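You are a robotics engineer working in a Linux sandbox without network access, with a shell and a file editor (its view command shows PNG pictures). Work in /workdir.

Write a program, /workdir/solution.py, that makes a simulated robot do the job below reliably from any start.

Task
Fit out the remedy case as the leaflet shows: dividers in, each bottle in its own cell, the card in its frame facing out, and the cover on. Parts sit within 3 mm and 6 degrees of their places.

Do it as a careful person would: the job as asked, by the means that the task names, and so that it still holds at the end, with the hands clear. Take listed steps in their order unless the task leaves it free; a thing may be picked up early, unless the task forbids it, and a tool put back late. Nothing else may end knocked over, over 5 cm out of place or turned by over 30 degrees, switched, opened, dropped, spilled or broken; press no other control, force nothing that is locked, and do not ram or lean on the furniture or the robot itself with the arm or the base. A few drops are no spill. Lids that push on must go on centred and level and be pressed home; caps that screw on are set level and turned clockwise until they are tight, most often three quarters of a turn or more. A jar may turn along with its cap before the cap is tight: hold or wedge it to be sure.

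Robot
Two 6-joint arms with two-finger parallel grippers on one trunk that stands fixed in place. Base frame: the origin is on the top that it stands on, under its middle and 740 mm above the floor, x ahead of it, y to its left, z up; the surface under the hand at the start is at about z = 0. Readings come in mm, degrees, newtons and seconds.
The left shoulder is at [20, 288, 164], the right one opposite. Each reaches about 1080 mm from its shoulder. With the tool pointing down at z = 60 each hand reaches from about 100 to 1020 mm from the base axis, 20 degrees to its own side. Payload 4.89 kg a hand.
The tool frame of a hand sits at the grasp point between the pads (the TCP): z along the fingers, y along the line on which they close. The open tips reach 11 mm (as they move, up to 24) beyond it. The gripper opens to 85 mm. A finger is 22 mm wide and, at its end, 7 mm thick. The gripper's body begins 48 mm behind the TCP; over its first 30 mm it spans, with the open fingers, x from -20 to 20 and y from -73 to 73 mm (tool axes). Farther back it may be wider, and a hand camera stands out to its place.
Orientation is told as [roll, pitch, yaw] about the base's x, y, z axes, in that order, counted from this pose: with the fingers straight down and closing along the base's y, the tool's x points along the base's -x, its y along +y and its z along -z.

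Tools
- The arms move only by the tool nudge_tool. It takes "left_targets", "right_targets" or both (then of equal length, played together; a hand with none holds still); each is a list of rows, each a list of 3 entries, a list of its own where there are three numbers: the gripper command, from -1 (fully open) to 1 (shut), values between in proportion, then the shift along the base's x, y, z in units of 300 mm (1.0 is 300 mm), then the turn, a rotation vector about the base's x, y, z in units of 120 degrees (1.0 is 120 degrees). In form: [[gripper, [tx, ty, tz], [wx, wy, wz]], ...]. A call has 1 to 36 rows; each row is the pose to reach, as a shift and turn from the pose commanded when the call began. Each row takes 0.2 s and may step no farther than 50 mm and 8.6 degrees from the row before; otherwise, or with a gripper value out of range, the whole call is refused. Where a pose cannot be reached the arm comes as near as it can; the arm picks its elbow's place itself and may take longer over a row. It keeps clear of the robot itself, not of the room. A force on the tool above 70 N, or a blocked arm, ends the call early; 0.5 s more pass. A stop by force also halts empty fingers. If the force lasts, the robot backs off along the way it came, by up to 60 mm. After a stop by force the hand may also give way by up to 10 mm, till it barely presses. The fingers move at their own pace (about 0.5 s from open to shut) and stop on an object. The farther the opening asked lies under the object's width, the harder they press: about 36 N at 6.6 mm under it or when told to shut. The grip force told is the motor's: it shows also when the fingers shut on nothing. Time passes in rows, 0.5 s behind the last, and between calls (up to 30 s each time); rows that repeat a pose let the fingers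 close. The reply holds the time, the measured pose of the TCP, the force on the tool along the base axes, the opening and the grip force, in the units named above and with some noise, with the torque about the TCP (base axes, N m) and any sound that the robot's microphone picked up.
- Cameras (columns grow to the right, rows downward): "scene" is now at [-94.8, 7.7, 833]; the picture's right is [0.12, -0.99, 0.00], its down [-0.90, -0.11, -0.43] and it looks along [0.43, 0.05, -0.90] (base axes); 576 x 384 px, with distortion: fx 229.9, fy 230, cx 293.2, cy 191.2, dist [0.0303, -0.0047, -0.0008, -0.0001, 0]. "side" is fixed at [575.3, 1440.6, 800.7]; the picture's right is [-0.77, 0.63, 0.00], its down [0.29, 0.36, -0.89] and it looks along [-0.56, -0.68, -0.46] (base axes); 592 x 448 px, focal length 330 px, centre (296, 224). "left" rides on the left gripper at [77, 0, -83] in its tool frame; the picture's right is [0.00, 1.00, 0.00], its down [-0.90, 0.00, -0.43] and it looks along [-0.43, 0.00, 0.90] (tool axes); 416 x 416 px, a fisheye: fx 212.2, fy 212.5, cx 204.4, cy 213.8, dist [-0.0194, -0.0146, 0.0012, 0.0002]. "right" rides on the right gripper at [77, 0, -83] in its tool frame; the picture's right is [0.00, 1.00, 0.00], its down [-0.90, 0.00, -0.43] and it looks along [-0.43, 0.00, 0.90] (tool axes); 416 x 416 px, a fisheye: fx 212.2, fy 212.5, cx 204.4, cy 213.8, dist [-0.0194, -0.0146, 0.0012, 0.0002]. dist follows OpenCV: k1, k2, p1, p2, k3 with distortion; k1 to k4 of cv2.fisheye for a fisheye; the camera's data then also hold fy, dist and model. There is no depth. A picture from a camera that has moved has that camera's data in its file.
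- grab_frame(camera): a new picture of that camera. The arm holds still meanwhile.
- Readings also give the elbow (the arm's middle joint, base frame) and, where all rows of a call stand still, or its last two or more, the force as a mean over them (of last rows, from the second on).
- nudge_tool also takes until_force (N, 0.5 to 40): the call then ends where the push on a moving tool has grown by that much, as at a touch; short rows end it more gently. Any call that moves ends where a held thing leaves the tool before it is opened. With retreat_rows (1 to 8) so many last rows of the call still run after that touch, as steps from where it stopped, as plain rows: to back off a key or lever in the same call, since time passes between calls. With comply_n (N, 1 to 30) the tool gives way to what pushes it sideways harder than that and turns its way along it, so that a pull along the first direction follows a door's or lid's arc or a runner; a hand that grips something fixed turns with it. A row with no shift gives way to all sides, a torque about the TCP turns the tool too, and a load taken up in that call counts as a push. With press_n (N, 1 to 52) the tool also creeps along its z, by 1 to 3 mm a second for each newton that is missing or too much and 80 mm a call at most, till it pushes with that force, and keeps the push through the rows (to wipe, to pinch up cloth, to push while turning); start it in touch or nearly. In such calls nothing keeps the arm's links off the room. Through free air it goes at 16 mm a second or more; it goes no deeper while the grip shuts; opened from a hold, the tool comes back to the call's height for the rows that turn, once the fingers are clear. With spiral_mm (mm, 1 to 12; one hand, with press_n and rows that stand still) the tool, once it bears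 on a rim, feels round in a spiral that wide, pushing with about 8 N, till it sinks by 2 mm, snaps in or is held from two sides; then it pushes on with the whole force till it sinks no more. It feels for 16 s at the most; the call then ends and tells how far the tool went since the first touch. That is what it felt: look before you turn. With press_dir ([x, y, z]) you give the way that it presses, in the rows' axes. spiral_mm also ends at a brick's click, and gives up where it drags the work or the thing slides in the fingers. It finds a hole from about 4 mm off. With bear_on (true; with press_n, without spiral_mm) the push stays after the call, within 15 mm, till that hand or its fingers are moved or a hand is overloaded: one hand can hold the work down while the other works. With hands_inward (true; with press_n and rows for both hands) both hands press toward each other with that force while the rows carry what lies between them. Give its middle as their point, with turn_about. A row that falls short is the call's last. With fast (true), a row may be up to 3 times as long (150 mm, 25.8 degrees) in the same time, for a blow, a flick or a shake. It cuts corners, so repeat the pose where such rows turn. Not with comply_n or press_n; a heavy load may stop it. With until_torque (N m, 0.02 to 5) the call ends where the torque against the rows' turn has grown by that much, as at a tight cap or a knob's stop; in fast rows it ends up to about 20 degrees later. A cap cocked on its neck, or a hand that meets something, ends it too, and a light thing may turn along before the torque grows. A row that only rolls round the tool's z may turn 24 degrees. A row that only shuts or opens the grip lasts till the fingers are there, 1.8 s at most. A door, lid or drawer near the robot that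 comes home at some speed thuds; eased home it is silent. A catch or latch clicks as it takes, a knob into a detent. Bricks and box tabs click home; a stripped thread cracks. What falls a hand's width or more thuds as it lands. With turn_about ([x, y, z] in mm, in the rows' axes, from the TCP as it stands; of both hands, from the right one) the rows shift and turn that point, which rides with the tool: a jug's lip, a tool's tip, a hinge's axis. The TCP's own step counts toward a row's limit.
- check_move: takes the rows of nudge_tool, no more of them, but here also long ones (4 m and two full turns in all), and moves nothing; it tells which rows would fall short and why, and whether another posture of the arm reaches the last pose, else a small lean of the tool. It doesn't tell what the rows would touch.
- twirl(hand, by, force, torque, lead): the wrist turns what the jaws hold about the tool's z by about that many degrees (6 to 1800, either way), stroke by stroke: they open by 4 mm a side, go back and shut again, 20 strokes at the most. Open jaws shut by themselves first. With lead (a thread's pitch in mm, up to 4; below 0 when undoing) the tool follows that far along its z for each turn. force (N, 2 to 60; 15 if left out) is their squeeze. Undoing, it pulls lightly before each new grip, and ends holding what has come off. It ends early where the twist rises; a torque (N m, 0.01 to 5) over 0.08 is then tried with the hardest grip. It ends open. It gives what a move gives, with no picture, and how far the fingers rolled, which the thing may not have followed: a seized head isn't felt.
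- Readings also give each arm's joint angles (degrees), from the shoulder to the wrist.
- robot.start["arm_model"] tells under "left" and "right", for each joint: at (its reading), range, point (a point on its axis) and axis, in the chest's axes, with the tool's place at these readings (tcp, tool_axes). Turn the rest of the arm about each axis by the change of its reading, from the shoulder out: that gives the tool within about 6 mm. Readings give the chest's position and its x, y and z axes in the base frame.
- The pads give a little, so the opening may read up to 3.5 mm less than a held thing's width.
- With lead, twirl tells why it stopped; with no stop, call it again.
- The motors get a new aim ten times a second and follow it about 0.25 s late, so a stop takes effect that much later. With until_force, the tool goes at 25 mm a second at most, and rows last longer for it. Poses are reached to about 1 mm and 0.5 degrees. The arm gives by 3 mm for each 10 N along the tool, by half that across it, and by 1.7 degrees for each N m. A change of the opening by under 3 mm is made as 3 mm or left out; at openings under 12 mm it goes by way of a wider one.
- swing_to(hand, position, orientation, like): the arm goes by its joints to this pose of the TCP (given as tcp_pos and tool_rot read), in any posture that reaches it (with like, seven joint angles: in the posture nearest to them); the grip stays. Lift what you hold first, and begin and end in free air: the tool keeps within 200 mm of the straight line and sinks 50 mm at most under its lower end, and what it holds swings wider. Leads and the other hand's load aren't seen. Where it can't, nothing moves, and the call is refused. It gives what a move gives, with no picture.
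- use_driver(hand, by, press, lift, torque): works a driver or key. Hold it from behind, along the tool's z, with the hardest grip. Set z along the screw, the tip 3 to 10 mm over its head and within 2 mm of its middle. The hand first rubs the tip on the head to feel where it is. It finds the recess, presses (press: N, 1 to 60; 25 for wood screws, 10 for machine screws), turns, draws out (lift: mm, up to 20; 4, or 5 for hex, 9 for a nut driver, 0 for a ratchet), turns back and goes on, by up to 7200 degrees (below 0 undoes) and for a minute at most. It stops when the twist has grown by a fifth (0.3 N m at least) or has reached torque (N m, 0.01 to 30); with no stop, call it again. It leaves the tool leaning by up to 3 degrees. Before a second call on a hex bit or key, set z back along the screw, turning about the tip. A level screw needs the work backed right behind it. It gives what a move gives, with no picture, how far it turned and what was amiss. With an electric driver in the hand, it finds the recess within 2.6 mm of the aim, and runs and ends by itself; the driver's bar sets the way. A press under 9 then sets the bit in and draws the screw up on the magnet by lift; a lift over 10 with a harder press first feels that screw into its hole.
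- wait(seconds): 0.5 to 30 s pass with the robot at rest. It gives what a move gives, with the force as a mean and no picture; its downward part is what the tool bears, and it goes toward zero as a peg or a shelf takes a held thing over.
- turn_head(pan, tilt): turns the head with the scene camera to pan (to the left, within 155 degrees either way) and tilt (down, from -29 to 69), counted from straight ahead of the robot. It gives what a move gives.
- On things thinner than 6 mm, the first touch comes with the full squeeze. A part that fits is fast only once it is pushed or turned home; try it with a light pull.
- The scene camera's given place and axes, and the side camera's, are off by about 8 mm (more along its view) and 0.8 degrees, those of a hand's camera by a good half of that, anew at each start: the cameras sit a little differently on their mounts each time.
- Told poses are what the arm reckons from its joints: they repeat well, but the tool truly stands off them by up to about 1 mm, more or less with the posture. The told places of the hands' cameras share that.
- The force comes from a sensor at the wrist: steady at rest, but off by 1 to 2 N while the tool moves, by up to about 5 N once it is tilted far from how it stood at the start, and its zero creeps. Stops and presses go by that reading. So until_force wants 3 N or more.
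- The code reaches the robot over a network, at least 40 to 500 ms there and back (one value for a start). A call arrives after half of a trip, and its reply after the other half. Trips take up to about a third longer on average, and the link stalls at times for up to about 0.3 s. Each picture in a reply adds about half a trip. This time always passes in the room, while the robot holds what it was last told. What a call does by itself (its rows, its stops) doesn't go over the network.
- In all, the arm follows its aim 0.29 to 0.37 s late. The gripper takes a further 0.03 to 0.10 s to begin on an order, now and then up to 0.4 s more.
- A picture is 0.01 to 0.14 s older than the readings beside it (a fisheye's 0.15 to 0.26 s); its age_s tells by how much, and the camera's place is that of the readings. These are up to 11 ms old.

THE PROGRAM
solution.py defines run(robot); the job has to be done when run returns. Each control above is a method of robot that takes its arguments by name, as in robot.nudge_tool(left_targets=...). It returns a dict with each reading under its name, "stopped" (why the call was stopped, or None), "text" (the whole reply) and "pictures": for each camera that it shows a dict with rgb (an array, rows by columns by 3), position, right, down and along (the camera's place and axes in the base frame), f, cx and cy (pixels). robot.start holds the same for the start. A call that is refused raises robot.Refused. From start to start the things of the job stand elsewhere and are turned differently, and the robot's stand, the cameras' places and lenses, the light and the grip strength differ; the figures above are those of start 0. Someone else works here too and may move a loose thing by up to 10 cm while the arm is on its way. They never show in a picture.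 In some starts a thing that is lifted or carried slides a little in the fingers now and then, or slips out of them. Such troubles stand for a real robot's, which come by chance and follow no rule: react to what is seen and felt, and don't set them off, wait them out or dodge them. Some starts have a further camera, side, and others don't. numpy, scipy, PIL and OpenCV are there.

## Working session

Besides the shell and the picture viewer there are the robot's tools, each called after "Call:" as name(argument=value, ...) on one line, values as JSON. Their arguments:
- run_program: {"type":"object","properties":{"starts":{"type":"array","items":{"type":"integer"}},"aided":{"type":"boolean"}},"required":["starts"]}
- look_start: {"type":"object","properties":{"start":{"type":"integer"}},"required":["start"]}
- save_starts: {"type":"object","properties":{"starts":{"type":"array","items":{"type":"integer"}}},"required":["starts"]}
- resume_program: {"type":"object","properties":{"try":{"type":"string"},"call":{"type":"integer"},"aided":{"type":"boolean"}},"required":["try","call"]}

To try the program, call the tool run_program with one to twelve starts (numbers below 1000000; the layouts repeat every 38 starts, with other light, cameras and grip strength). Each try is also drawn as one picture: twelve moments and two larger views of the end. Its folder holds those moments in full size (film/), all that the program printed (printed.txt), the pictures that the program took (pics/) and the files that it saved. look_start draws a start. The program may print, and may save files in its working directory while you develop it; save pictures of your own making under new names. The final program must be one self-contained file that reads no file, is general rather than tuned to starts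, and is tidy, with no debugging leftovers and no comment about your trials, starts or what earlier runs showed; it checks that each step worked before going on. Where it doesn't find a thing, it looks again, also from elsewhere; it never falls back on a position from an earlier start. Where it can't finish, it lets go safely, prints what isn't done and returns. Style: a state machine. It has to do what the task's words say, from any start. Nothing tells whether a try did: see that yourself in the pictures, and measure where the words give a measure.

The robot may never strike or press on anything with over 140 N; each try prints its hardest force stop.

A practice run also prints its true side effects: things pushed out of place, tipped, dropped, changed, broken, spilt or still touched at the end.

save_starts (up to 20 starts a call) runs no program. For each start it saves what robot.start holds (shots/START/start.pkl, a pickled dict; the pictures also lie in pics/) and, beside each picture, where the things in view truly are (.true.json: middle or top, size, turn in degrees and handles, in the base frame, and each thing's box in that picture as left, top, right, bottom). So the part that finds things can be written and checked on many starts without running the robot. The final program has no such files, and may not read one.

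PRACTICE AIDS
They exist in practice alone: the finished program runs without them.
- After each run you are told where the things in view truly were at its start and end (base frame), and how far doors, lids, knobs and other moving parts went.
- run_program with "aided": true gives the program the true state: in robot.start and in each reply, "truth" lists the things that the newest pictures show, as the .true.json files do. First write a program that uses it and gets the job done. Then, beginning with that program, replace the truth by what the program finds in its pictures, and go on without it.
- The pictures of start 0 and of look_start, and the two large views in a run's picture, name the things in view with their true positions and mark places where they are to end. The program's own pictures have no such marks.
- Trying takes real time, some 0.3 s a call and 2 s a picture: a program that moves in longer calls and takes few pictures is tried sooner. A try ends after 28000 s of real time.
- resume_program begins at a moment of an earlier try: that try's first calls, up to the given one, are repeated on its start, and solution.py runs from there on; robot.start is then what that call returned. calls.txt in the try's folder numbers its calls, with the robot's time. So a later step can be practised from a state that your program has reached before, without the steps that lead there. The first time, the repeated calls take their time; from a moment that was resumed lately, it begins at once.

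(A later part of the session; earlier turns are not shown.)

```bash
cd /workdir; cat src/g_job.py
```

```text
# ---------------------------------------------------------------- the job

TRAVEL_Z = 130.0                # hand and load stay above this on their way
SAG = 40.0                      # how far a part may have slid down and still hang in the fingers
# Where the hand waits beside a part's place so that the camera sees past the part.
LOOKOUTS = {"divider": [(14, 0), (0, 0)], "cover": [(120, 0), (120, 50), (120, -50), (90, 0), (160, 0)]}
FINGER_GAP = {"divider": 17, "card": 14, "cover": 24}
BOTTLE_FINGER_GAP, LEAN_FINGER_GAP = 16, 17
# How far a part may sit off in the fingers, along and about its own axes.
HOLD_FREEDOM = {"divider": (4, 0.3, 0, 0, 0, 0.3), "card": (0.4, 0.3, 0, 0, 0, 0.3), "cover": (3, 3, 0, 0, 0, 2)}
BOTTLE_HOLD_FREEDOM = (4, 0.3, 0, 0, 0, 0)
PITCHES = (0, 10, 17, 24, 31, 38, 45, -10, -20, -30)
# A lying bottle is taken at a slant (yaw, pitch), so that the hand slants the other way to stand it up.
# Where there is no room for that, it is taken from above and laid down elsewhere first.
LYING_GRIPS = ((0, -45), (0, -55), (180, 55), (0, -35), (0, -90), (180, 90), (0, -70))
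LEAST_ROOM, AMPLE_ROOM, STAND_ROOM = 2.5, 10.0, 35.0
SHOULDER_ROOM = 230.0           # how far the hand at work stays from the middle of the idle shoulder
MOST_TRIES = 12
MOST_OFFSET = 2.1               # a bottle that is farther from the middle of its cell is set again


class Step(Enum):
    SURVEY = auto()
    CHOOSE = auto()
    APPROACH = auto()
    SEARCH = auto()
    GRASP = auto()
    CARRY = auto()
    INSERT = auto()
    RELEASE = auto()
    CHECK = auto()
    INSPECT = auto()
    SET_ASIDE = auto()
    RECOVER = auto()
    FINISH = auto()
    DONE = auto()


def hold_on(part, yaw, pitch):
    """The pose of a hand that holds a part, in the part's frame."""
    hold = frame(yaw=yaw, pitch=pitch) @ frame(z=tip_depth(part.width) - 7)
    return raised(hold, part.tips_z + 7 * np.cos(np.radians(pitch)) + 11 * abs(np.sin(np.radians(pitch))))


def opening_for(part):
    return round(part.width + FINGER_GAP.get(part.kind, BOTTLE_FINGER_GAP))


def opening_to_take(part):
    return opening_for(part) + LEAN_FINGER_GAP * part.may_lean


def at_least(pose, z):
    return raised(pose, max(z - pose[2, 3], 0))


def by_rows(stages):
    """The values for each row of a move; each stage gives its number of rows and the values at its end."""
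    table = np.array(stages, float)
    marks = np.cumsum(table[:, 0])
    return np.array([np.interp(np.arange(marks[-1] + 1), marks, column) for column in table.T[1:]]).T


class Job:
    def __init__(self, robot):
        self.arms = [Arm(robot, "left"), Arm(robot, "right")]
        self.scene = Scene()
        self.arm = self.arms[0]     # the arm at work
        self.part = None            # the part that is being fitted
        self.hold = None            # the hand's pose in that part's frame
        self.goal = None            # where that part goes, in the case's frame
        self.is_direct = True       # whether it goes there without being stood somewhere else first
        self.holding = self.is_mapped = self.is_inspected = False
        self.surveys = 0

    def run(self):
        step = Step.SURVEY
        while step is not Step.DONE:
            step = getattr(self, step.name.lower())()

    # ------------------------------------------------------------ moving about

    def other(self, arm):
        return self.arms[arm is self.arms[0]]

    def room(self, arm, pose, opening, but=None):
        """How far a hand at a pose, with its wrist, is from all things but one."""
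        obstacles = self.scene.obstacles(but)
        room = clearance(WRIST_BODY, arm.wrist(pose), obstacles, AMPLE_ROOM) if tilt_of(pose) > 25 else AMPLE_ROOM
        return min(room, clearance(hand_body(round(opening)), pose, obstacles, AMPLE_ROOM))

    def is_passable(self, arm, pose, hold=None):
        """Whether an arm clears all things at a pose; with a hold, it has the part in its fingers."""
        part = None if hold is None else self.part
        shoulder = arm.shoulder(pose)
        if part:
            shoulders = [shoulder] + [self.other(arm).shoulder(self.other(arm).aim)] * self.holding
            obstacles = self.scene.obstacles(part) + [(SHOULDER_BODY, each) for each in shoulders]
            if clearance(part.body, pose @ inv(hold), obstacles, AMPLE_ROOM) < LEAST_ROOM:
                return False
        return (arm.posture(pose)[0] > LEAST_REACH - 4
                and self.room(arm, pose, part.width if part else arm.width, part) >= LEAST_ROOM
                and clearance(SHOULDER_BODY, shoulder, self.scene.placed_parts(part), AMPLE_ROOM) > 0)

    def ways(self, arm, start, end, hold=None, bulges=(0, 60, -60, 130)):
        for bulge in bulges:
            way = arm.arc(start, end, bulge)
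            if all(self.is_passable(arm, pose, hold) for pose in way):
                yield way
            if len(way) == 1:
                break

    def lead(self, arm, goal, beyond=()):
        """Leads a hand over everything to a pose, if it can go on from there to the poses beyond."""
        hold = self.hold if self.holding and arm is self.arm else None
        height = TRAVEL_Z + (24 if hold is None else hold[2, 3])
        is_near = gap_between(arm.aim, goal) < 12 and norm(turn_between(arm.aim, goal)) < 8
        start, end = (arm.aim, goal) if is_near else (at_least(arm.aim, height), at_least(goal, height))
        for way in self.ways(arm, start, end, hold):
            keys = [start, *thinned(way, 16), goal]
            if arm.can_follow([*keys, *beyond]):
                return arm.follow([start, *way, goal])
            meets_other_arm = arm.meets_other_arm
            if beyond and arm.can_follow(keys):
                arm.meets_other_arm = meets_other_arm
                break
        return False

    def park(self, arm, places=(), enough=np.inf):
        """Lifts an arm out of the way, with its shoulder turned far enough from the places. True if it moved."""
        def distance(pose):
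            middle = apply(arm.shoulder(pose), SHOULDER_MIDDLE)
            return min([enough] + [norm((middle - place)[:2]) for place in places])

        headings = [max(arm.side * arm.posture(arm.aim)[1], 0)] + [0, 45, 94, 130, 165] * self.is_mapped
        for pose in sorted(map(arm.parked, headings), key=distance, reverse=True):
            if gap_between(arm.aim, pose) < 15:
                return False
            if self.lead(arm, pose):
                return True
        return False

    def travel(self, arm, goal, beyond=()):
        """Leads a hand to a pose with the other arm out of its way."""
        places = [apply(pose, [0, 0, z]) for pose in (goal, *beyond) for z in (0, WRIST_HEIGHT)]
        if self.holding:
            self.part.pose = arm.aim @ inv(self.hold)
        self.park(self.other(arm), places, SHOULDER_ROOM)
        self.arm, arm.meets_other_arm = arm, False
        return self.lead(arm, goal, beyond) or (
            arm.meets_other_arm and self.park(self.other(arm), places) and self.lead(arm, goal, beyond))

    def snaps_from(self, arm, poses):
        return (arm.snap() for pose in poses if arm.reaches(pose) and self.travel(arm, pose))

    # ------------------------------------------------------------ getting to know the table

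    def overview(self, arm, attempt):
        """Pictures of an arm's half of the table; each attempt takes them from other places."""
        near, far = (330, 110) if arm.side > 0 else (-280, -80)
        shift = (-50, 0, 50)[attempt % 3]
        return self.snaps_from(arm, [frame(330, near + shift, 330, pitch=10), frame(470, near + shift, 300),
                                     frame(470, far + shift, 300), frame(330, far + shift, 330, pitch=10)])

    def calibrate(self, arm):
        """Learns how a camera sits on its hand from three sides of the case."""
        centre = self.scene.case[:2, 3]
        heading = arm.posture(frame(*centre))[1]
        poses = [frame(*centre, z, heading + turn) @ frame(60)
                 for turn, z in ((-100, 155), (0, 230), (100, 155), (50, 170), (-50, 170))]
        shots = list(itertools.islice(self.snaps_from(arm, poses), 3))
        if len(shots) < 2:
            return False
        views = [arm.view(shot) for shot in shots]
        fit = fit_model(views, [Solid(case_boxes())], self.scene.case, ON_TABLE, (10, 6, 3, 2, 2), (5, 5, 5, 1, 1, 1))
        if fit.quality < 0.8:
            self.scene.case = self.scene.fit_case(views).pose
            return False
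        arm.mount = arm.mount @ fit.mount
        sides = [fit.pose, fit.pose @ frame(yaw=180)]
        self.scene.case = self.scene.fit_case([arm.view(shot) for shot in shots], sides, searches=(2,)).pose
        return True

    def survey(self):
        scene, shots = self.scene, []
        self.surveys += 1
        for arm in self.arms:
            own = list(self.overview(arm, self.surveys))
            arm.table_colour = np.median([picture["rgb"][40:220, 90:326] for picture, *_ in own], (0, 1, 2))
            shots += [(arm, shot) for shot in own]
        views = [arm.view(shot) for arm, shot in shots]
        scene.leaflet = find_leaflet(views)
        scene.case = scene.fit_case(views).pose
        if not all(any(self.calibrate(arm) for _ in range(3)) for arm in self.arms[::-1]):
            return Step.SURVEY if self.surveys < 3 else Step.FINISH
        views = [arm.view(shot) for arm, shot in shots]
        scene.see_cover(views)
        scene.see_rack(views)
        scene.see_bottles(views)
        self.is_mapped = True
        return Step.CHOOSE

    def search(self):
        """Looks over the whole table again."""
        scene = self.scene
        views = [arm.view(shot) for arm in self.arms for shot in self.overview(arm, self.part.tries + 1)]
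        scene.see_case(views)
        if self.part.is_bottle:
            scene.see_bottles(views, may_lie=True)
        elif self.part is scene.cover:
            scene.see_cover(views)
        elif self.part.in_rack is not None:
            scene.see_rack(views)
        return Step.CHOOSE

    # ------------------------------------------------------------ taking a part

    def choose(self):
        self.part = next((part for part in self.scene.parts if not part.fitted), None)
        if self.part is None:
            return Step.FINISH
        if self.part is self.scene.card and not self.is_inspected:
            return Step.INSPECT
        self.part.tries += 1
        if self.part.tries > MOST_TRIES:
            return Step.FINISH
        return Step.SEARCH if self.part.pose is None else Step.APPROACH

    def last_pose(self, goal, hold):
        """The hand's pose as it lets the part go; the card has to sink the last bit by itself."""
        hand = self.scene.case @ goal @ hold
        return raised(hand, max(LINER_Z + 3 - tips_z(hand), 0)) if self.part is self.scene.card else hand

    def goals(self, arm, hold):
        """The part's possible poses in the case's frame, the best for this arm and hold first."""
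        part, rated = self.part, []
        for yaw in part.home_yaws:
            goal = part.home @ frame(yaw=yaw)
            hand = self.last_pose(goal, hold)
            if arm.reaches(hand, slack=3 * self.holding):
                room = self.room(arm, hand, opening_for(part) - 4, part)
                if room >= (0.3 if self.holding else 1.8):
                    rated.append((norm(turn_between(arm.aim, hand)) / 200 + abs(arm.posture(hand)[2]) / 100 - room, goal))
        return [goal for _, goal in sorted(rated, key=lambda entry: entry[0])]

    def stands(self, arm, hold):
        """Poses on free and handy spots of the table at which the arm can stand a bottle, or else lay it."""
        part, obstacles = self.part, self.scene.obstacles(self.part)
        rest, holds = frame(), [hold]
        if tilt_of(hold) > 60:
            rest = frame(z=part.body.radii[0], pitch=90) @ frame(z=-45)
            holds.append(hold_on(part, *LYING_GRIPS[0]))

        def is_clear(pose):
            return clearance(part.body, pose, obstacles, STAND_ROOM) >= STAND_ROOM

        def is_handy(hand):
            return arm.reaches(hand) and self.room(arm, hand, opening_for(part), part) >= AMPLE_ROOM

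        places = grid_points(range(200, 440, 40), range(-280, 300, 40), (0,))
        for place in sorted(places, key=lambda place: norm(place - (340, arm.side * 200, 0))):
            if is_clear(frame(*place)):
                poses = sorted((frame(*place, yaw) @ rest for yaw in ANY_YAW),
                               key=lambda pose: abs(arm.posture(pose @ hold)[2]))
                yield from itertools.islice((pose for pose in poses[:12:2]
                                             if is_clear(pose) and all(is_handy(pose @ each) for each in holds)), 1)

    def endings(self, arm, hold):
        """The best two poses at which the hand can let the part go."""
        if self.is_direct:
            return [self.last_pose(goal, hold) for goal in self.goals(arm, hold)[:2]]
        return [pose @ hold for pose in itertools.islice(self.stands(arm, hold), 2)]

    def grips(self, arm):
        """The holds by which an arm can take the part and bring it on, the best first.

        Each comes with its cost and the hand's poses on the way.
        """
        part, queue = self.part, []
        options = LYING_GRIPS if is_lying(part.pose) else itertools.product(part.grip_yaws, (0,) if part is self.scene.cover else PITCHES)
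        for index, (yaw, pitch) in enumerate(options):
            hold = hold_on(part, yaw, pitch)
            radius, _, twist = arm.posture(part.pose @ hold)
            if arm.reaches(part.pose @ hold):
                slant = index if is_lying(part.pose) else max(pitch / 8, -pitch / 4)
                cost = abs(twist) / 60 + slant + 3 * (arm is not self.arm) + max(radius - 700, 0) / 30
                heapq.heappush(queue, (cost, index, False, hold))
        while queue:
            cost, index, has_room, hold = heapq.heappop(queue)
            hand = part.pose @ hold
            if not has_room:
                room = self.room(arm, hand, opening_to_take(part), part)
                if room >= LEAST_ROOM:
                    heapq.heappush(queue, (cost + AMPLE_ROOM - room, index, True, hold))
                continue
            for last in self.endings(arm, hold):
                start, end = (at_least(pose, TRAVEL_Z + hold[2, 3]) for pose in (hand, last))
                if way := next(self.ways(arm, start, end, hold, (60, 0, 130)), None):
                    yield cost, hold, [hand, start, *thinned(way), last]
                    if part.is_bottle:
                        break

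    def reach_part(self, is_direct):
        """Brings a hand over the part. The arms take turns at trying a number of holds."""
        self.is_direct = is_direct
        options = {arm: self.grips(arm) for arm in self.arms}
        for count in (1, 6, 12, 25, 25):
            batches = [(list(itertools.islice(options[arm], count)), arm) for arm in self.arms]
< truncated lines 309-317 >
...ected) and self.reach_part(True) or part.is_bottle and self.reach_part(False)):
            return Step.SEARCH
        arm, hold = self.arm, self.hold
        arm.set_opening(opening_to_take(part))
        views = [arm.look()]
        if part is self.scene.card or part.may_lean:
            views += map(arm.view, self.snaps_from(arm, [arm.aim @ frame(y=side * 55) for side in (1, -1)]))
        if not self.scene.see_part(views, part):
            return Step.SEARCH
        if gap_between(expected, part.pose) > 10 or is_lying(expected) != is_lying(part.pose):
            return Step.CHOOSE
        if part.is_bottle and not is_lying(part.pose):
            part.pose, self.hold = frame(*part.pose[:3, 3], yaw_of(expected @ hold)), frame(yaw=-yaw_of(hold)) @ hold
        return Step.GRASP if self.room(arm, part.pose @ self.hold, arm.opening, part) >= LEAST_ROOM - 1 else Step.CHOOSE

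    def rise(self):
        self.arm.follow([at_least(self.arm.aim, TRAVEL_Z + 30)])

    def is_held(self):
        return self.arm.width > min(self.part.width / 3, 3)

    def is_gripped(self):
        """Whether the fingers are as far apart as the part is wide where they should hold it."""
        return abs(self.arm.width - self.part.width + 0.5) < (1.0 if self.part.width < 6 else 4)

    def grasp(self):
        arm, part = self.arm, self.part
        hand = part.pose @ self.hold
        above = raised(hand, apply(part.pose, part.body.edges[0])[:, 2].max() + 8 - tips_z(hand))
        if arm.follow([raised(hand, arm.aim[2, 3] - hand[2, 3]), above], 25, 0) and arm.follow([hand], 5, until_force=6):
            arm.set_opening(0)
            if self.is_gripped():
                self.holding, part.origin = True, part.pose
                self.hold = inv(part.pose) @ shifted(hand, [0, 0, arm.pose[2, 3] - hand[2, 3]])
                self.see_hold(arm.look(), may_have_slid=False)
                return Step.CARRY if self.is_direct else Step.SET_ASIDE
            arm.set_opening(opening_to_take(part))
        self.rise()
        return Step.CHOOSE

    def lift(self, extra=0):
        self.arm.follow([at_least(self.arm.aim, TRAVEL_Z + self.hold[2, 3] + extra)], step=15)

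    # ------------------------------------------------------------ putting it in

    def see_hold(self, view, may_have_slid=True):
        """Measures how the part sits in the fingers, given how deep it sits."""
        part, hand = self.part, self.arm.pose
        freedom = HOLD_FREEDOM.get(part.kind, BOTTLE_HOLD_FREEDOM)
        fit = max((fit_model([view], part.looks, hand @ inv(self.hold), freedom, searches)
                   for searches in [(3, 2)] + [(18, 9, 4, 2)] * may_have_slid), key=lambda fit: fit.quality)
        if fit.quality > 0.3:
            self.hold = inv(fit.pose) @ hand
        part.pose = hand @ inv(self.hold)
        return fit.quality > 0.3

    def hand_at(self, z, along=0.0, across=0.0, **turns):
        """The hand's pose that has the part over its place, with the middle of its foot at height z."""
        return self.scene.case @ self.goal @ frame(along, across, z - self.goal[2, 3], **turns) @ self.hold

    def foot_z(self):
        return (self.arm.pose @ inv(self.hold))[2, 3]

    def hover(self):
        """Brings the part over its place in the case."""
        for self.goal in self.goals(self.arm, self.hold):
            hand = self.hand_at(TRAVEL_Z)
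            for aside in LOOKOUTS.get(self.part.kind, [(0, 0)]):
                lookout = shifted(hand, apply(frame(yaw=yaw_of(hand)), [*aside, 0]))
                if self.is_gripped() and self.travel(self.arm, lookout, [hand, self.last_pose(self.goal, self.hold)]):
                    return self.is_gripped()
        return False

    def carry(self):
        arm, scene = self.arm, self.scene
        self.lift()
        for _ in range(4):
            case = scene.case
            if not self.hover():
                break
            self.part.pose = arm.pose @ inv(self.hold)
            if not scene.see_case([arm.look()]):
                break
            if gap_between(case, scene.case) < 4:
                return Step.INSERT
        return Step.SET_ASIDE if self.is_held() else Step.RECOVER

    def insert(self):
        part = self.part
        seated = getattr(self, "seat_bottle" if part.is_bottle else "seat_" + part.kind)()
        if not self.is_held():
            return Step.RECOVER
        if seated:
            return Step.RELEASE
        part.tries += 1
        return Step.CARRY if part.kind in ("divider", "card") and part.tries <= MOST_TRIES else Step.SET_ASIDE

    def set_down(self, place, force):
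        """Lowers the part from above to a pose until it meets something; gives how high above it that was."""
        hand = place @ self.hold
        self.arm.follow([raised(hand, self.arm.aim[2, 3] - hand[2, 3])])
        heights = np.r_[np.arange(self.arm.aim[2, 3] - hand[2, 3], 6, -5), np.arange(6, -6, -1.2)]
        self.arm.follow([raised(hand, height) for height in heights], until_force=force)
        return self.arm.pose[2, 3] - hand[2, 3]

    def seat_bottle(self):
        return -4.5 < self.set_down(self.scene.case @ self.goal, 3.5) < 22

    def rest_on_rim(self, rim_z, offsets, force):
        """Sets a flat part down on the case's rim beside its place, to learn how deep it sits in the fingers.

        A firm push also sets it level. Then the part and the case are measured again.
        """
        arm = self.arm
        for across in sorted(offsets, key=abs):
            above = self.hand_at(LINER_Z + 14, across=across)
            if self.is_passable(arm, above, self.hold) and arm.can_follow([above, raised(above, -20)]):
                break
        else:
            return False
        arm.follow([raised(above, 25), above])
        arm.follow([self.hand_at(rim_z - 12, across=across)], 1.5, until_force=force)
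        if abs(self.foot_z() - rim_z) > 10 or not self.is_held():
            return False
        self.hold = inv(level(arm.pose @ inv(self.hold), rim_z)) @ arm.pose
        arm.follow([self.hand_at(LINER_Z + 5, across=across), self.hand_at(LINER_Z + 5)], 20, 2)
        view = arm.look()
        return self.see_hold(view) and self.scene.see_case([view])

    def feel_for(self, top_z, depth, shifts, force):
        """Tries the part at shifts (along, across) from its place until it goes below the rim at top_z."""
        for shift in shifts:
            self.arm.follow([at_least(self.arm.aim, self.hand_at(top_z + 3)[2, 3]), self.hand_at(top_z + 3, *shift)])
            self.arm.follow([self.hand_at(top_z - depth - 2, *shift)], 1, until_force=force)
            if self.foot_z() < top_z - depth or not self.is_held():
                self.hold = frame(*shift) @ self.hold
                return True
        return False

    def seat_card(self):
        shifts = sorted(grid_points(np.arange(-5, 6) * 1.2, np.arange(-3, 4) * 0.55, (0,))[:, :2].tolist(),
                        key=lambda shift: np.hypot(shift[0] / 2.5, shift[1]))
        if not (self.rest_on_rim(WALL_Z, [-71 - FRAME_Y], 3) and self.feel_for(FRAME_TOP_Z, 3, shifts[:25 * self.part.tries], 3)):
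            return False
        last = self.last_pose(self.goal, self.hold)
        self.arm.follow([last], 1.5, until_force=7)
        return self.arm.pose[2, 3] < last[2, 3] + 3

    def sway_down(self, stages, side, sway, force):
        """Eases a flat part down between its guides, swaying across so that it drops into them.

        Each stage gives its rows, the heights of the part's two ends and its shift toward the first end,
        which lies on the given side.
        """
        length = np.ptp(self.part.body.edges[0][:, 0])
        poses = [self.hand_at((first + second) / 2, side * along, sway * np.sin(row * np.pi / 4),
                              pitch=side * np.degrees((second - first) / length))
                 for row, (first, second, along) in enumerate(by_rows(stages))]
        self.arm.follow(poses[:1])
        return self.arm.follow(poses[1:], settle=2, until_force=force)

    def seat_divider(self):
        """Dips one end below the wall's top and pushes it against the wall, so that the other end clears."""
        rims = apply(inv(self.goal), [(87.8, 65.8, 0), (-87.8, -65.8, 0)])[:, 1]
        if not self.rest_on_rim(LINER_Z, rims, 14):
            return False
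        free = self.arm.force[2]
        side, stroke = 1 if self.part.tries % 2 else -1, 1 if self.part.tries < 3 else 2
        stages = [(0, 50, 55, -1.5), (12, 46, 51, -1.5), (12, 42, 45.5, -1.5), (12, 36.5, 43, -1.5),
                  (4, 36, 43, 1.8), (16, 35, 35, 2.6)]
        if not self.sway_down(np.multiply(stages, (1, 1, 1, stroke)), side, 1.5, 8) or self.arm.force[2] - free > 1.4:
            return False
        self.scene.move_case(self.scene.case @ self.goal @ frame(side * (2.6 * stroke - 0.5)) @ inv(self.goal))
        for _ in range(3):
            z = self.foot_z()
            self.sway_down([(0, z + 1, z + 1, 0), (24, FLOOR_Z - 6, FLOOR_Z - 6, 0)], side, 0.6, 14)
            if self.foot_z() < FLOOR_Z + 2:
                return True
        return False

    def seat_cover(self):
        """Hooks one corner of the cover over the liner, draws it tight and lets the other corners down."""
        arm = self.arm
        arm.follow([self.hand_at(TRAVEL_Z - 5)])
        arm.follow([self.hand_at(LINER_Z + 14)], 5, until_force=5)
        arm.follow([self.hand_at(LINER_Z + 12, yaw=2.5), self.hand_at(LINER_Z - 12, yaw=2.5)], 1.5, until_force=18)
        if abs(self.foot_z() - LINER_Z) > 10 or not self.is_held():
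            return False
        self.hold = inv(level(arm.pose @ inv(self.hold), LINER_Z)) @ arm.pose
        self.see_hold(arm.look())
        for side in (1, -1, 1, -1):
            stages = [(0, 57, 6, 2.5, 0), (8, 49, 6, 2.5, 0), (8, 49, 6, -2, 0.8), (24, 42.5, 0, -2, 1.2), (4, 42, 0, -1, 0)]
            poses = [self.hand_at(z, side * shift, side * shift, yaw=sway * np.sin(row * np.pi / 4),
                                  pitch=side * np.degrees(dip / 180), roll=-side * np.degrees(dip / 136))
                     for row, (z, dip, shift, sway) in enumerate(by_rows(stages))]
            arm.follow([at_least(arm.aim, poses[0][2, 3]), poses[0]])
            arm.follow(poses[1:], until_force=15)
            arm.follow([raised(arm.aim, WALL_Z - 9 - self.foot_z())], 1, until_force=20)
            if self.foot_z() < WALL_Z + 1.5 or not self.is_held():
                return True
        return False

    def let_go(self):
        arm, part = self.arm, self.part
        arm.set_opening(opening_for(part) - 4)
        self.holding = False
        arm.follow([raised(arm.aim, 8), raised(arm.aim, 24), at_least(raised(arm.aim, 34), TRAVEL_Z + 30)])

    def release(self):
        part = self.part
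        part.pose, part.in_rack = self.scene.case @ self.goal, None
        self.is_inspected &= not part.is_bottle
        self.let_go()
        return Step.CHECK

    def set_aside(self):
        """Stands the part where it was taken from, or a bottle on a free spot; failing that, where it is."""
        arm, part = self.arm, self.part
        self.lift(SAG)
        places = itertools.chain([part.origin] * self.is_direct, self.stands(arm, self.hold) if part.is_bottle else [])
        for place in itertools.islice(places, 12):
            hand = place @ self.hold
            if not self.is_held() or self.travel(arm, at_least(hand, arm.aim[2, 3]), [hand]):
                break
        else:
            place = raised(arm.pose @ inv(self.hold), part.origin[2, 3] - self.foot_z())
        if not self.is_held():
            return Step.RECOVER
        self.set_down(place, 4)
        part.pose = place
        self.let_go()
        return Step.SEARCH if self.is_direct else Step.CHOOSE

    def recover(self):
        """The part has slipped out of the fingers."""
        self.holding, self.part.pose = False, None
        self.arm.set_opening(opening_for(self.part))
        self.rise()
        return Step.CHOOSE

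    # ------------------------------------------------------------ checking

    def press_top(self, z, force):
        """Comes down on the part with shut fingers, no lower than z; gives the height that the tips reached."""
        arm = self.arm
        start = arm.aim
        arm.set_opening(0)
        arm.follow([raised(start, min(z + 18 - tips_z(start), 0))])
        arm.follow([raised(start, z - tips_z(start))], 1.5, until_force=force)
        reached = tips_z(arm.pose)
        arm.follow([raised(start, 10)])
        return reached

    def is_card_home(self):
        card, top = self.part, FRAME_FLOOR_Z + CARD_HEIGHT
        if self.press_top(top + 1.8, 5) > top + 3:
            return False
        poses = [level(card.pose, TRAVEL_Z + 30) @ frame(0, -out, 0, 90 + turn)
                 for out in (30, 70, 0) for turn in (0, 40, -40, 80, -80)]
        band = apply(card.home, grid_points(range(-20, 21, 4), (-1,), (35, 37, 39)))
        for arm in sorted(self.arms, key=lambda arm: arm is not self.arm):
            for view in map(arm.view, self.snaps_from(arm, poses)):
                self.scene.see_case([view])
                greenness, share = view.mean_over("is green", apply(self.scene.case, band))
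                if share > 0.5:
                    card.pose = self.scene.case @ card.home @ frame(yaw=0 if greenness > 0.15 else 180)
                    return greenness > 0.15
        return True

    def is_cover_home(self):
        top = WALL_Z + KNOB_TOP
        return abs(self.press_top(top - 8, 25) - top) < 2

    def check(self):
        part, scene = self.part, self.scene
        if part is scene.cover:
            part.fitted = self.is_cover_home()
        elif part is scene.card:
            part.fitted = self.is_card_home()
        else:
            view = self.arm.look()
            part.fitted = scene.see_case([view]) and scene.offset_in_case([view], part) < 4
        return Step.CHOOSE

    def inspect(self):
        """Measures all bottles from two sides, and takes up again those that are off."""
        arm, scene = self.arm, self.scene
        heading = arm.posture(scene.case)[1]
        poses = [frame(*scene.case[:2, 3], 190, heading + turn) @ frame(60) for turn in (90, -90, 0, 140, -140)]
        views = [arm.view(shot) for shot in itertools.islice(self.snaps_from(arm, poses), 2)]
        if views and scene.see_case(views):
            for part in scene.bottles:
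                part.fitted = scene.offset_in_case(views, part) < (MOST_OFFSET if part.tries < 3 else 3)
        self.is_inspected = True
        return Step.CHOOSE

    def finish(self):
        for arm in self.arms:
            self.park(arm)
        missing = [part.name for part in self.scene.parts if not part.fitted]
        print("Not done: " + ", ".join(missing) if missing else "The case is fitted out.")
        return Step.DONE


def run(robot):
    Job(robot).run()
```

```bash
cd /workdir; sed -n 300,325p src/g_job.py; cat src/d_vision.py
```

```text
                    if part.is_bottle:
                        break

    def reach_part(self, is_direct):
        """Brings a hand over the part. The arms take turns at trying a number of holds."""
        self.is_direct = is_direct
        options = {arm: self.grips(arm) for arm in self.arms}
        for count in (1, 6, 12, 25, 25):
            batches = [(list(itertools.islice(options[arm], count)), arm) for arm in self.arms]
            for batch, arm in sorted((entry for entry in batches if entry[0]), key=lambda entry: entry[0][0][0]):
                for _, self.hold, poses in batch:
                    if self.travel(arm, at_least(poses[0], TRAVEL_Z + 30), poses):
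                        return True
        return False

    def approach(self):
        part, expected = self.part, self.part.pose
        if not (not is_lying(expected) and self.reach_part(True) or part.is_bottle and self.reach_part(False)):
            return Step.SEARCH
        arm, hold = self.arm, self.hold
        arm.set_opening(opening_to_take(part))
        views = [arm.look()]
        if part is self.scene.card or part.may_lean:
            views += map(arm.view, self.snaps_from(arm, [arm.aim @ frame(y=side * 55) for side in (1, -1)]))
        if not self.scene.see_part(views, part):
            return Step.SEARCH
# ---------------------------------------------------------------- seeing

WORK_X, WORK_Y = (-30.0, 700.0), (-520.0, 640.0)


def on_work_area(point):
    return WORK_X[0] < point[0] < WORK_X[1] and WORK_Y[0] < point[1] < WORK_Y[1]


def ramp(values, start, end):
    return np.clip((values - start) / (end - start), 0, 1)


def colour_layers(rgb, table_colour):
    """Splits a picture into layers by colour, with the wooden table as the reference for the light."""
    red, green, blue = np.moveaxis(rgb * np.float32([1.0, 0.75, 0.55] / table_colour), -1, 0)
    most, least = np.maximum.reduce([red, green, blue]), np.minimum.reduce([red, green, blue])
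    excess = {"red": red - 1.8 * green - 0.2,
              "yellow": np.minimum(2.1 * green - blue - 1.2 * red, 3.0 * (red - 0.8 * green)),
              "green": 2.0 * np.minimum(green - 1.15 * red, green - 1.15 * blue),
              "blue": np.minimum(blue - 1.3 * red, 2.5 * (blue - green))}
    layers = {name: 0.7 * np.maximum(values, 0) for name, values in excess.items()}
    layers.update({"is " + name: ramp((values - 0.05) / (most + 0.3), 0.0, 0.12) for name, values in excess.items()})
    layers["is white"] = ramp(least, 0.6, 1.1) * ramp(least / (most + 0.01), 0.6, 0.75)
    layers["is dark"] = ramp(most, 0.9, 0.5)
    layers["pale"] = np.sqrt(np.maximum(0.62 * red + 0.72 * green - 0.3 * blue, 0) + 0.05)
    redness = (red - green) / (red + green + 0.1) - 0.5 * (green - blue) / (green + blue + 0.1)
    layers["walnut"] = cv2.GaussianBlur(5 * np.clip(redness, 0.03, 0.15), None, 1.0)
    return layers


class View:
    """One picture of a hand camera. `camera` is its pose: x right, y down, z along the view."""

    def __init__(self, picture, camera, screens, table_colour):
        self.rgb = np.asarray(picture["rgb"], np.float32)
        self.focal = np.array([picture["f"], picture.get("fy", picture["f"])], float)
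        self.centre = np.array([picture["cx"], picture["cy"]], float)
        self.distortion = np.array(picture["dist"], float)
        self.camera, self.screens = camera, screens
        self.layers = colour_layers(self.rgb, table_colour)

    @property
    def origin(self):
        return self.camera[:3, 3]

    def behind(self, screens):
        """The same view, knowing of further things (body, pose) that may hide others."""
        view = copy.copy(self)
        view.screens = self.screens + screens
        return view

    def lens(self, angle):
        return np.polyval(np.r_[self.distortion[::-1], 1], angle ** 2)

    def project(self, points, camera=None):
        camera = self.camera if camera is None else camera
        local = (np.asarray(points, float) - camera[:3, 3]) @ camera[:3, :3]
        radius = np.hypot(local[..., 0], local[..., 1]) + 1e-9
        angle = np.minimum(np.arctan2(radius, local[..., 2]), 1.4)
        return local[..., :2] * (angle * self.lens(angle) / radius)[..., None] * self.focal + self.centre

    def rays(self, pixels):
        plane = (np.asarray(pixels, float) - self.centre) / self.focal
        angle = bent = np.minimum(norm(plane, axis=-1), 1.2)
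        for _ in range(6):
            angle = bent / self.lens(angle)
        local = np.concatenate([unit(plane) * np.sin(angle)[..., None], np.cos(angle)[..., None]], -1)
        return local @ self.camera[:3, :3].T

    def on_plane(self, pixels, z):
        rays = self.rays(pixels)
        return self.origin + rays * ((z - self.origin[2]) / np.minimum(rays[..., 2], -1e-3))[..., None]

    def sample(self, layer, pixels):
        grid = np.float32(pixels).reshape(-1, pixels.shape[-2], 2)
        values = cv2.remap(self.layers[layer], grid, None, cv2.INTER_CUBIC, borderMode=cv2.BORDER_REPLICATE)
        return values.reshape(pixels.shape[:-1])

    def shows(self, points):
        """Which points lie inside the picture with nothing known in front of them."""
        pixels = self.project(points)
        seen = (norm(pixels - self.centre, axis=1) < 218) & (pixels > 5).all(1)
        seen &= (pixels < np.array(self.rgb.shape[1::-1]) - 6).all(1)
        for body, pose in self.screens:
            back = inv(pose)
            origin = apply(back, self.origin)
            seen[seen] = body.cast(origin, apply(back, points[seen]) - origin)[0] > 0.99
        return seen

    def from_above(self, layer, z, xs, ys):
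        """A layer laid out on the level plane at height z, and where it is valid."""
        points = np.stack(np.broadcast_arrays(xs[None, :], ys[:, None], z), -1)
        coarse = points[::3, ::3]
        seen = self.shows(coarse.reshape(-1, 3)).reshape(coarse.shape[:2])
        return self.sample(layer, self.project(points)), cv2.resize(np.float32(seen), points.shape[1::-1]) > 0.99

    def mean_over(self, layer, points):
        """The mean of a layer over those of the points that are in view, and their share."""
        seen = self.shows(points)
        return float(self.sample(layer, self.project(points)) @ seen / (seen.sum() + 1e-9)), seen.mean()


def match_edges(view, model, pose, search):
    """Looks for a model's outlines within `search` pixels of where they should appear.

    Gives the model's points, the pixels found, the normals in the picture and the edges' strengths.
    """
    origin = apply(inv(pose), view.origin)
    points, directions = model.outline(origin)
    rays = points - origin
    keep = (model.cast(origin, rays)[0] > 0.995) & (norm(np.cross(unit(rays), directions), axis=1) > 0.25)
    keep[keep] = view.shows(apply(pose, points[keep]))
    points, directions, rays = points[keep], directions[keep], rays[keep]
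    aside = unit(np.cross(rays, directions)) * 0.003 * norm(rays, axis=1, keepdims=True)
    (reach_a, tone_a), (reach_b, tone_b) = model.cast(origin, rays + aside), model.cast(origin, rays - aside)
    keep = (abs(tone_a - tone_b) >= 1.5) & (np.minimum(reach_a, reach_b) < 1.05)
    if not keep.any():
        return np.empty((0, 3)), np.empty((0, 2)), np.empty((0, 2)), np.empty(0)
    points, directions, to_bright = points[keep], directions[keep], (aside * np.sign(tone_a - tone_b)[:, None])[keep]
    pixels = view.project(apply(pose, points))
    tangents = unit(view.project(apply(pose, points + directions * 0.1)) - pixels)
    normals = tangents[:, ::-1] * [1, -1]
    normals *= np.sign(((view.project(apply(pose, points + to_bright)) - pixels) * normals).sum(1))[:, None]
    distinct = np.unique(np.round(np.c_[pixels / 2, normals]), axis=0, return_index=True)[1]
    points, pixels, tangents, normals = points[distinct], pixels[distinct], tangents[distinct], normals[distinct]

    steps = np.arange(-search - 1.5, search + 1.51, 0.25)
    lines = pixels[:, None] + steps[None, :, None] * normals[:, None]
    profile = np.mean([view.sample(model.layer, lines + side * tangents[:, None]) for side in (-1, 0, 1)], 0)
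    slope = 4 * ndimage.gaussian_filter1d(profile, 2.5, axis=1, order=1, mode="nearest")
    inner = slope[:, 1:-1]
    is_peak = (inner >= slope[:, :-2]) & (inner > slope[:, 2:]) & (abs(steps[1:-1]) <= search)
    best = (is_peak * inner * np.exp(-0.5 * (steps[1:-1] / search) ** 2)).argmax(1)
    rows = np.arange(len(points))
    before, peak, after = slope[rows, best], slope[rows, best + 1], slope[rows, best + 2]
    offset = steps[best + 1] + 0.25 * np.clip((after - before) / (4 * peak - 2 * before - 2 * after + 1e-9), -1, 1)
    return points, pixels + offset[:, None] * normals, normals, np.maximum(peak, 0) * is_peak[rows, best]


@dataclass
class Fit:
    pose: np.ndarray
    quality: float       # the share of the outline that was found
    count: int           # the number of points on the outline that are in view
    mount: np.ndarray    # the correction of the camera's place on the hand

    @property
    def merit(self):
        return self.quality * self.count / (self.count + 15)


ON_TABLE = (30, 30, 0, 0, 0, 20)


def fit_model(views, models, pose, freedom=ON_TABLE, searches=(6, 3, 2), mount_freedom=(0,) * 6):
    """Moves a thing until the outlines of its models agree with the pictures.

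    `freedom` tells how far the pose may be off along and about its own axes, `mount_freedom` the
    same for the camera on the hand. The last unknown is how much bright areas spread in a picture.
    """
    spread = np.r_[freedom, mount_freedom, 0.5]
    free, values = spread > 0, np.zeros(13)
    for search in searches:
        matches = []
        for view, model in itertools.product(views, models):
            corrected = view.behind([])
            corrected.camera = view.camera @ small_move(values[6:12])
            matches.append((view, *match_edges(corrected, model, pose @ small_move(values), search)))
        strengths = np.concatenate([match[4] for match in matches])
        if len(strengths) < 8:
            return Fit(pose, 0.0, len(strengths), np.eye(4))

        def misses(guess):
            values[free] = guess
            moved, mount = pose @ small_move(values), small_move(values[6:12])
            return values[12] + np.concatenate([
                ((view.project(apply(moved, points), view.camera @ mount) - found) * normals).sum(1)
                for view, points, found, normals, _ in matches])

        def costs(guess):
            miss, scale = misses(guess), max(search / 5, 0.5)
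            softened = np.sign(miss) * scale * np.sqrt(np.log1p((miss / scale) ** 2))
            return np.r_[softened * np.clip(strengths / 0.06, 0, 1), guess / spread[free]]

        miss = misses(least_squares(costs, values[free], max_nfev=12).x)
    quality = float(np.mean((abs(miss) < 1.0) * np.clip(strengths / 0.04, 0, 1)))
    return Fit(pose @ small_move(values), quality, len(miss), small_move(values[6:12]))


def best_fit(views, models, guesses, freedom=ON_TABLE, searches=(6, 3, 2)):
    fits = [fit_model(views, models, guess, freedom, searches) for guess in guesses]
    return max(fits, key=lambda fit: fit.merit, default=Fit(None, 0.0, 0, np.eye(4)))


def guess_by_bars(views, bars, z, count, yaws=range(0, 360, 3)):
    """Poses at which bright level bars (x0, x1, y0, y1) at height z match the pictures best."""
    cell = 2.5
    origins = np.array([view.origin for view in views])
    xs, ys = (np.arange(max(low - 100, centres.min() - 330), min(high + 100, centres.max() + 330), cell)
              for (low, high), centres in zip((WORK_X, WORK_Y), origins.T))
    total, weights = np.zeros((2, len(ys), len(xs)), np.float32)
    for view in views:
        plane, seen = view.from_above("pale", z, xs, ys)
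        ridges = np.tanh((cv2.GaussianBlur(plane, None, 0.8) - cv2.GaussianBlur(plane, None, 3.5)) / 0.08)
        offset = np.hypot(xs[None, :] - view.origin[0], ys[:, None] - view.origin[1])
        weight = np.float32(seen / (1 + (offset / 200) ** 4))
        total, weights = total + ridges * weight, weights + weight
    ridges = total / (weights + 0.03)
    half = int(np.abs(bars).max() * 1.42 / cell) + 1
    dots = np.concatenate([np.linspace([x0, y0, 0], [x1, y1, 0], 80) for x0, x1, y0, y1 in bars])
    found = []
    for yaw in yaws:
        pattern = np.zeros((2 * half + 1, 2 * half + 1), np.float32)
        columns, rows = (np.round(apply(frame(yaw=yaw), dots)[:, :2] / cell).astype(int) + half).T
        pattern[rows, columns] = 1
        scores = cv2.filter2D(ridges, -1, pattern / pattern.sum(), borderType=cv2.BORDER_CONSTANT)
        row, column = np.unravel_index(scores.argmax(), scores.shape)
        found.append((scores[row, column], xs[column], ys[row], yaw))
    chosen = []
    for _, x, y, yaw in sorted(found, reverse=True):
        if all(np.hypot(x - other[0], y - other[1]) > 15 or abs(wrap(yaw - other[2])) > 12 for other in chosen):
            chosen.append((x, y, yaw))
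    return [frame(x, y, 0, yaw) for x, y, yaw in chosen[:count]]


def grid_points(xs, ys, zs):
    return np.array(list(itertools.product(xs, ys, zs)), float)


def guess_case(views):
    """Poses at which the pale liner of the case may be; they may be off by a half turn."""
    ring = [(-88, 88, side * 66, side * 66) for side in (-1, 1)] + [(side * 88, side * 88, -66, 66) for side in (-1, 1)]
    return guess_by_bars(views, ring, LINER_Z - 4, 3, range(0, 180, 3))


def find_cover(views, cover, z, allowed):
    """Finds the cover with its rim at height z by its knob, the one yellow disc that all views show there."""
    disc = grid_points((-7, 0, 7), (-7, 0, 7), (0,))

    def yellowness(place):
        means, shares = np.array([view.mean_over("is yellow", place + disc) for view in views]).T
        return means @ shares / (shares.sum() + 1)

    spots = [view.on_plane(centre, z + KNOB_TOP) for view in views for centre in blob_centres(view, "yellow", 25)]
    knob = max(filter(allowed, spots), key=yellowness, default=None)
    if knob is None:
        return Fit(None, 0.0, 0, np.eye(4))
    corners = np.array([(96, 74, 0), (-96, 74, 0), (-96, -74, 0), (96, -74, 0)])
    sides = np.linspace(corners, np.roll(corners, 1, 0), 24, axis=1)[:, 2:-2]

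    def contrast(pose):
        within, beyond = (apply(raised(pose, COVER_HEIGHT), sides * scale) for scale in (0.95, 1.05))
        total = 0.0
        for view, layer in itertools.product(views, ("pale", "walnut")):
            steps = view.sample(layer, view.project(within)) - view.sample(layer, view.project(beyond))
            total += abs((np.tanh(steps / 0.15) * view.shows(beyond.reshape(-1, 3)).reshape(4, -1)).sum(1)).sum()
        return total

    guesses = sorted((frame(*knob[:2], z, yaw) for yaw in range(0, 180, 3)), key=contrast)
    return best_fit(views, cover.looks, guesses[-3:])


def find_leaflet(views):
    """The pose of the leaflet's board, by the white along its foot and its sides."""
    def border(inset):
        half = LEAFLET_WIDTH / 2 - inset
        corners = [(0, -half, 150), (0, -half, inset), (0, half, inset), (0, half, 150)]
        return np.concatenate([np.linspace(start, end, 12) for start, end in zip(corners, corners[1:])])

    places = grid_points(range(440, 760, 8), range(-400, 500, 15), (0,))
    scores = np.zeros(len(places))
    for view, (inset, sign) in itertools.product(views, ((10, 1), (-10, -1))):
        points = places[:, None] + apply(frame(pitch=LEAFLET_LEAN), border(inset))
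        scores += sign * view.sample("is white", view.project(points)).sum(1)
    return frame(*places[scores.argmax()], pitch=LEAFLET_LEAN)


def blob_centres(view, colour, least_area=5):
    mask = np.uint8(view.layers["is " + colour] > 0.6)
    _, _, stats, centres = cv2.connectedComponentsWithStats(mask)
    return [centre for centre, area in zip(centres[1:], stats[1:, cv2.CC_STAT_AREA]) if area >= least_area]


def match_bottle(view, body, pose, reach):
    """Compares a drawing of a bottle with the picture, shifted by up to `reach` pixels.

    Gives the agreement (about 1 at most), the number of pixels compared and the best shift.
    """
    corners = view.project(apply(pose, grid_points((-18, 18), (-18, 18), (0, body.tops.max()))))
    low = np.maximum(corners.min(0).astype(int) - 3, reach)
    high = np.minimum(corners.max(0).astype(int) + 4, np.array(view.rgb.shape[1::-1]) - reach)
    if (high - low < 6).any():
        return 0.0, 0, np.zeros(2)
    pixels = np.stack(np.meshgrid(np.arange(low[0], high[0]), np.arange(low[1], high[1])), -1)
    rays = view.rays(pixels.reshape(-1, 2))
    distance, tone = body.cast(apply(inv(pose), view.origin), rays @ pose[:3, :3])
    hit = np.isfinite(distance)
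    seen = hit.copy()
    seen[hit] = view.shows(view.origin + rays[hit] * distance[hit, None])
    if seen.sum() < max(25, 0.35 * hit.sum()):
        return 0.0, 0, np.zeros(2)
    hit, seen, tone = (values.reshape(pixels.shape[:2]) for values in (hit, seen, tone))
    window = np.s_[low[1] - reach:high[1] + reach, low[0] - reach:high[0] + reach]
    tinted, white, dark = (view.layers["is " + name][window] for name in (body.layer, "white", "dark"))
    regions = [(seen & (tone == COLLAR), 2 * tinted - 1),
               (seen & (tone == LABEL), 2 * np.maximum(tinted, 0.85 * white) - 1),
               (seen & (tone == DARK), dark * (1 - tinted) - 0.7 * tinted - white),
               (seen & (tone == BULB), 2.5 * (dark * (1.5 - tinted) - 0.5 - 0.5 * white)),
               (seen & (tone == WHITE), 1.5 * (2 * white - 1)),
               (ndimage.binary_dilation(hit, iterations=3) & ~ndimage.binary_dilation(hit), -tinted)]
    scores = sum(cv2.matchTemplate(layer, np.float32(mask), cv2.TM_CCORR) for mask, layer in regions)
    row, column = np.unravel_index(scores.argmax(), scores.shape)
    return float(scores[row, column] / seen.sum()), int(seen.sum()), np.array([column, row]) - reach


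def slide_bottle(view, body, pose, reaches=(10, 4, 2)):
    """Slides a bottle over the table to where it matches the picture best; a lying one is turned as well."""
    agreement = 0.0
    for reach in reaches:
        middle = apply(pose, [0, 0, 45])
        turns = (0, -1.5 * reach, 1.5 * reach) if is_lying(pose) else (0,)
        options = [frame(*middle, turn) @ shifted(pose, -middle) for turn in turns]
        (agreement, area, shift), pose = max(((match_bottle(view, body, option, reach), option) for option in options),
                                             key=lambda match: match[0][0])
        if not area:
            break
        pose = shifted(pose, view.on_plane(view.project(middle) + shift, middle[2]) - middle)
    return agreement, pose


def guess_bottle(view, body, pixel, may_lie):
    """The poses that a bottle may have if its label or its collar shows at the pixel."""
    poses = [frame(*view.on_plane(pixel, z)[:2]) for z in (25, 68)]
    if may_lie:
        lying = [frame(*view.on_plane(pixel, body.radii[0]), yaw, pitch=90) @ frame(z=-z)
                 for yaw in range(0, 360, 30) for z in (25, 68)]
        poses += heapq.nlargest(1, lying, key=lambda pose: match_bottle(view, body, pose, 8)[0])
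    return poses


def spot_bottles(views, colour, kinds, allowed, least_rating=2.0, may_lie=False):
    """Finds bottles of a colour at allowed places on the table: {kind: pose}."""
    bodies = {kind: Lathe(PROFILES[kind], colour) for kind in kinds}
    guesses = []
    for view, kind in itertools.product(views, kinds):
        def is_plausible(place):
            return allowed(place) and norm(place[:2] - view.origin[:2]) < 280

        for centre in blob_centres(view, colour):
            for guess in guess_bottle(view, bodies[kind], centre, may_lie and is_plausible(view.on_plane(centre, 17))):
                known = any(kind == other_kind and norm(guess - other) < 6 for other_kind, other in guesses)
                if is_plausible(guess[:3, 3]) and not known:
                    agreement, pose = slide_bottle(view, bodies[kind], guess, (8, 3))
                    if agreement > 0.25 and allowed(pose[:3, 3]):
                        guesses.append((kind, pose))
    rated = []
    for kind, pose in guesses:
        near = [view for view in views if norm(pose[:2, 3] - view.origin[:2]) < 330]
        agreements, areas = np.array([match_bottle(view, bodies[kind], pose, 1)[:2] for view in near] + [(0, 0)]).T
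        rated.append((np.maximum(agreements, 0) ** 2 @ areas / (areas.sum() + 150) ** 0.5, kind, pose))
    sites = []
    for rating, kind, pose in sorted(rated, key=lambda entry: -entry[0]):
        site = next((site for site in sites if gap_between(site["centre"], pose) < 30), None)
        if site is None:
            sites.append(site := {"centre": pose})
        site.setdefault(kind, (rating, pose))
    ratings = np.array([[site.get(kind, (0,))[0] for site in sites] for kind in kinds])
    pairs = zip(*linear_sum_assignment(ratings, maximize=True))
    return {kinds[row]: sites[column][kinds[row]][1] for row, column in pairs if ratings[row, column] > least_rating}
```

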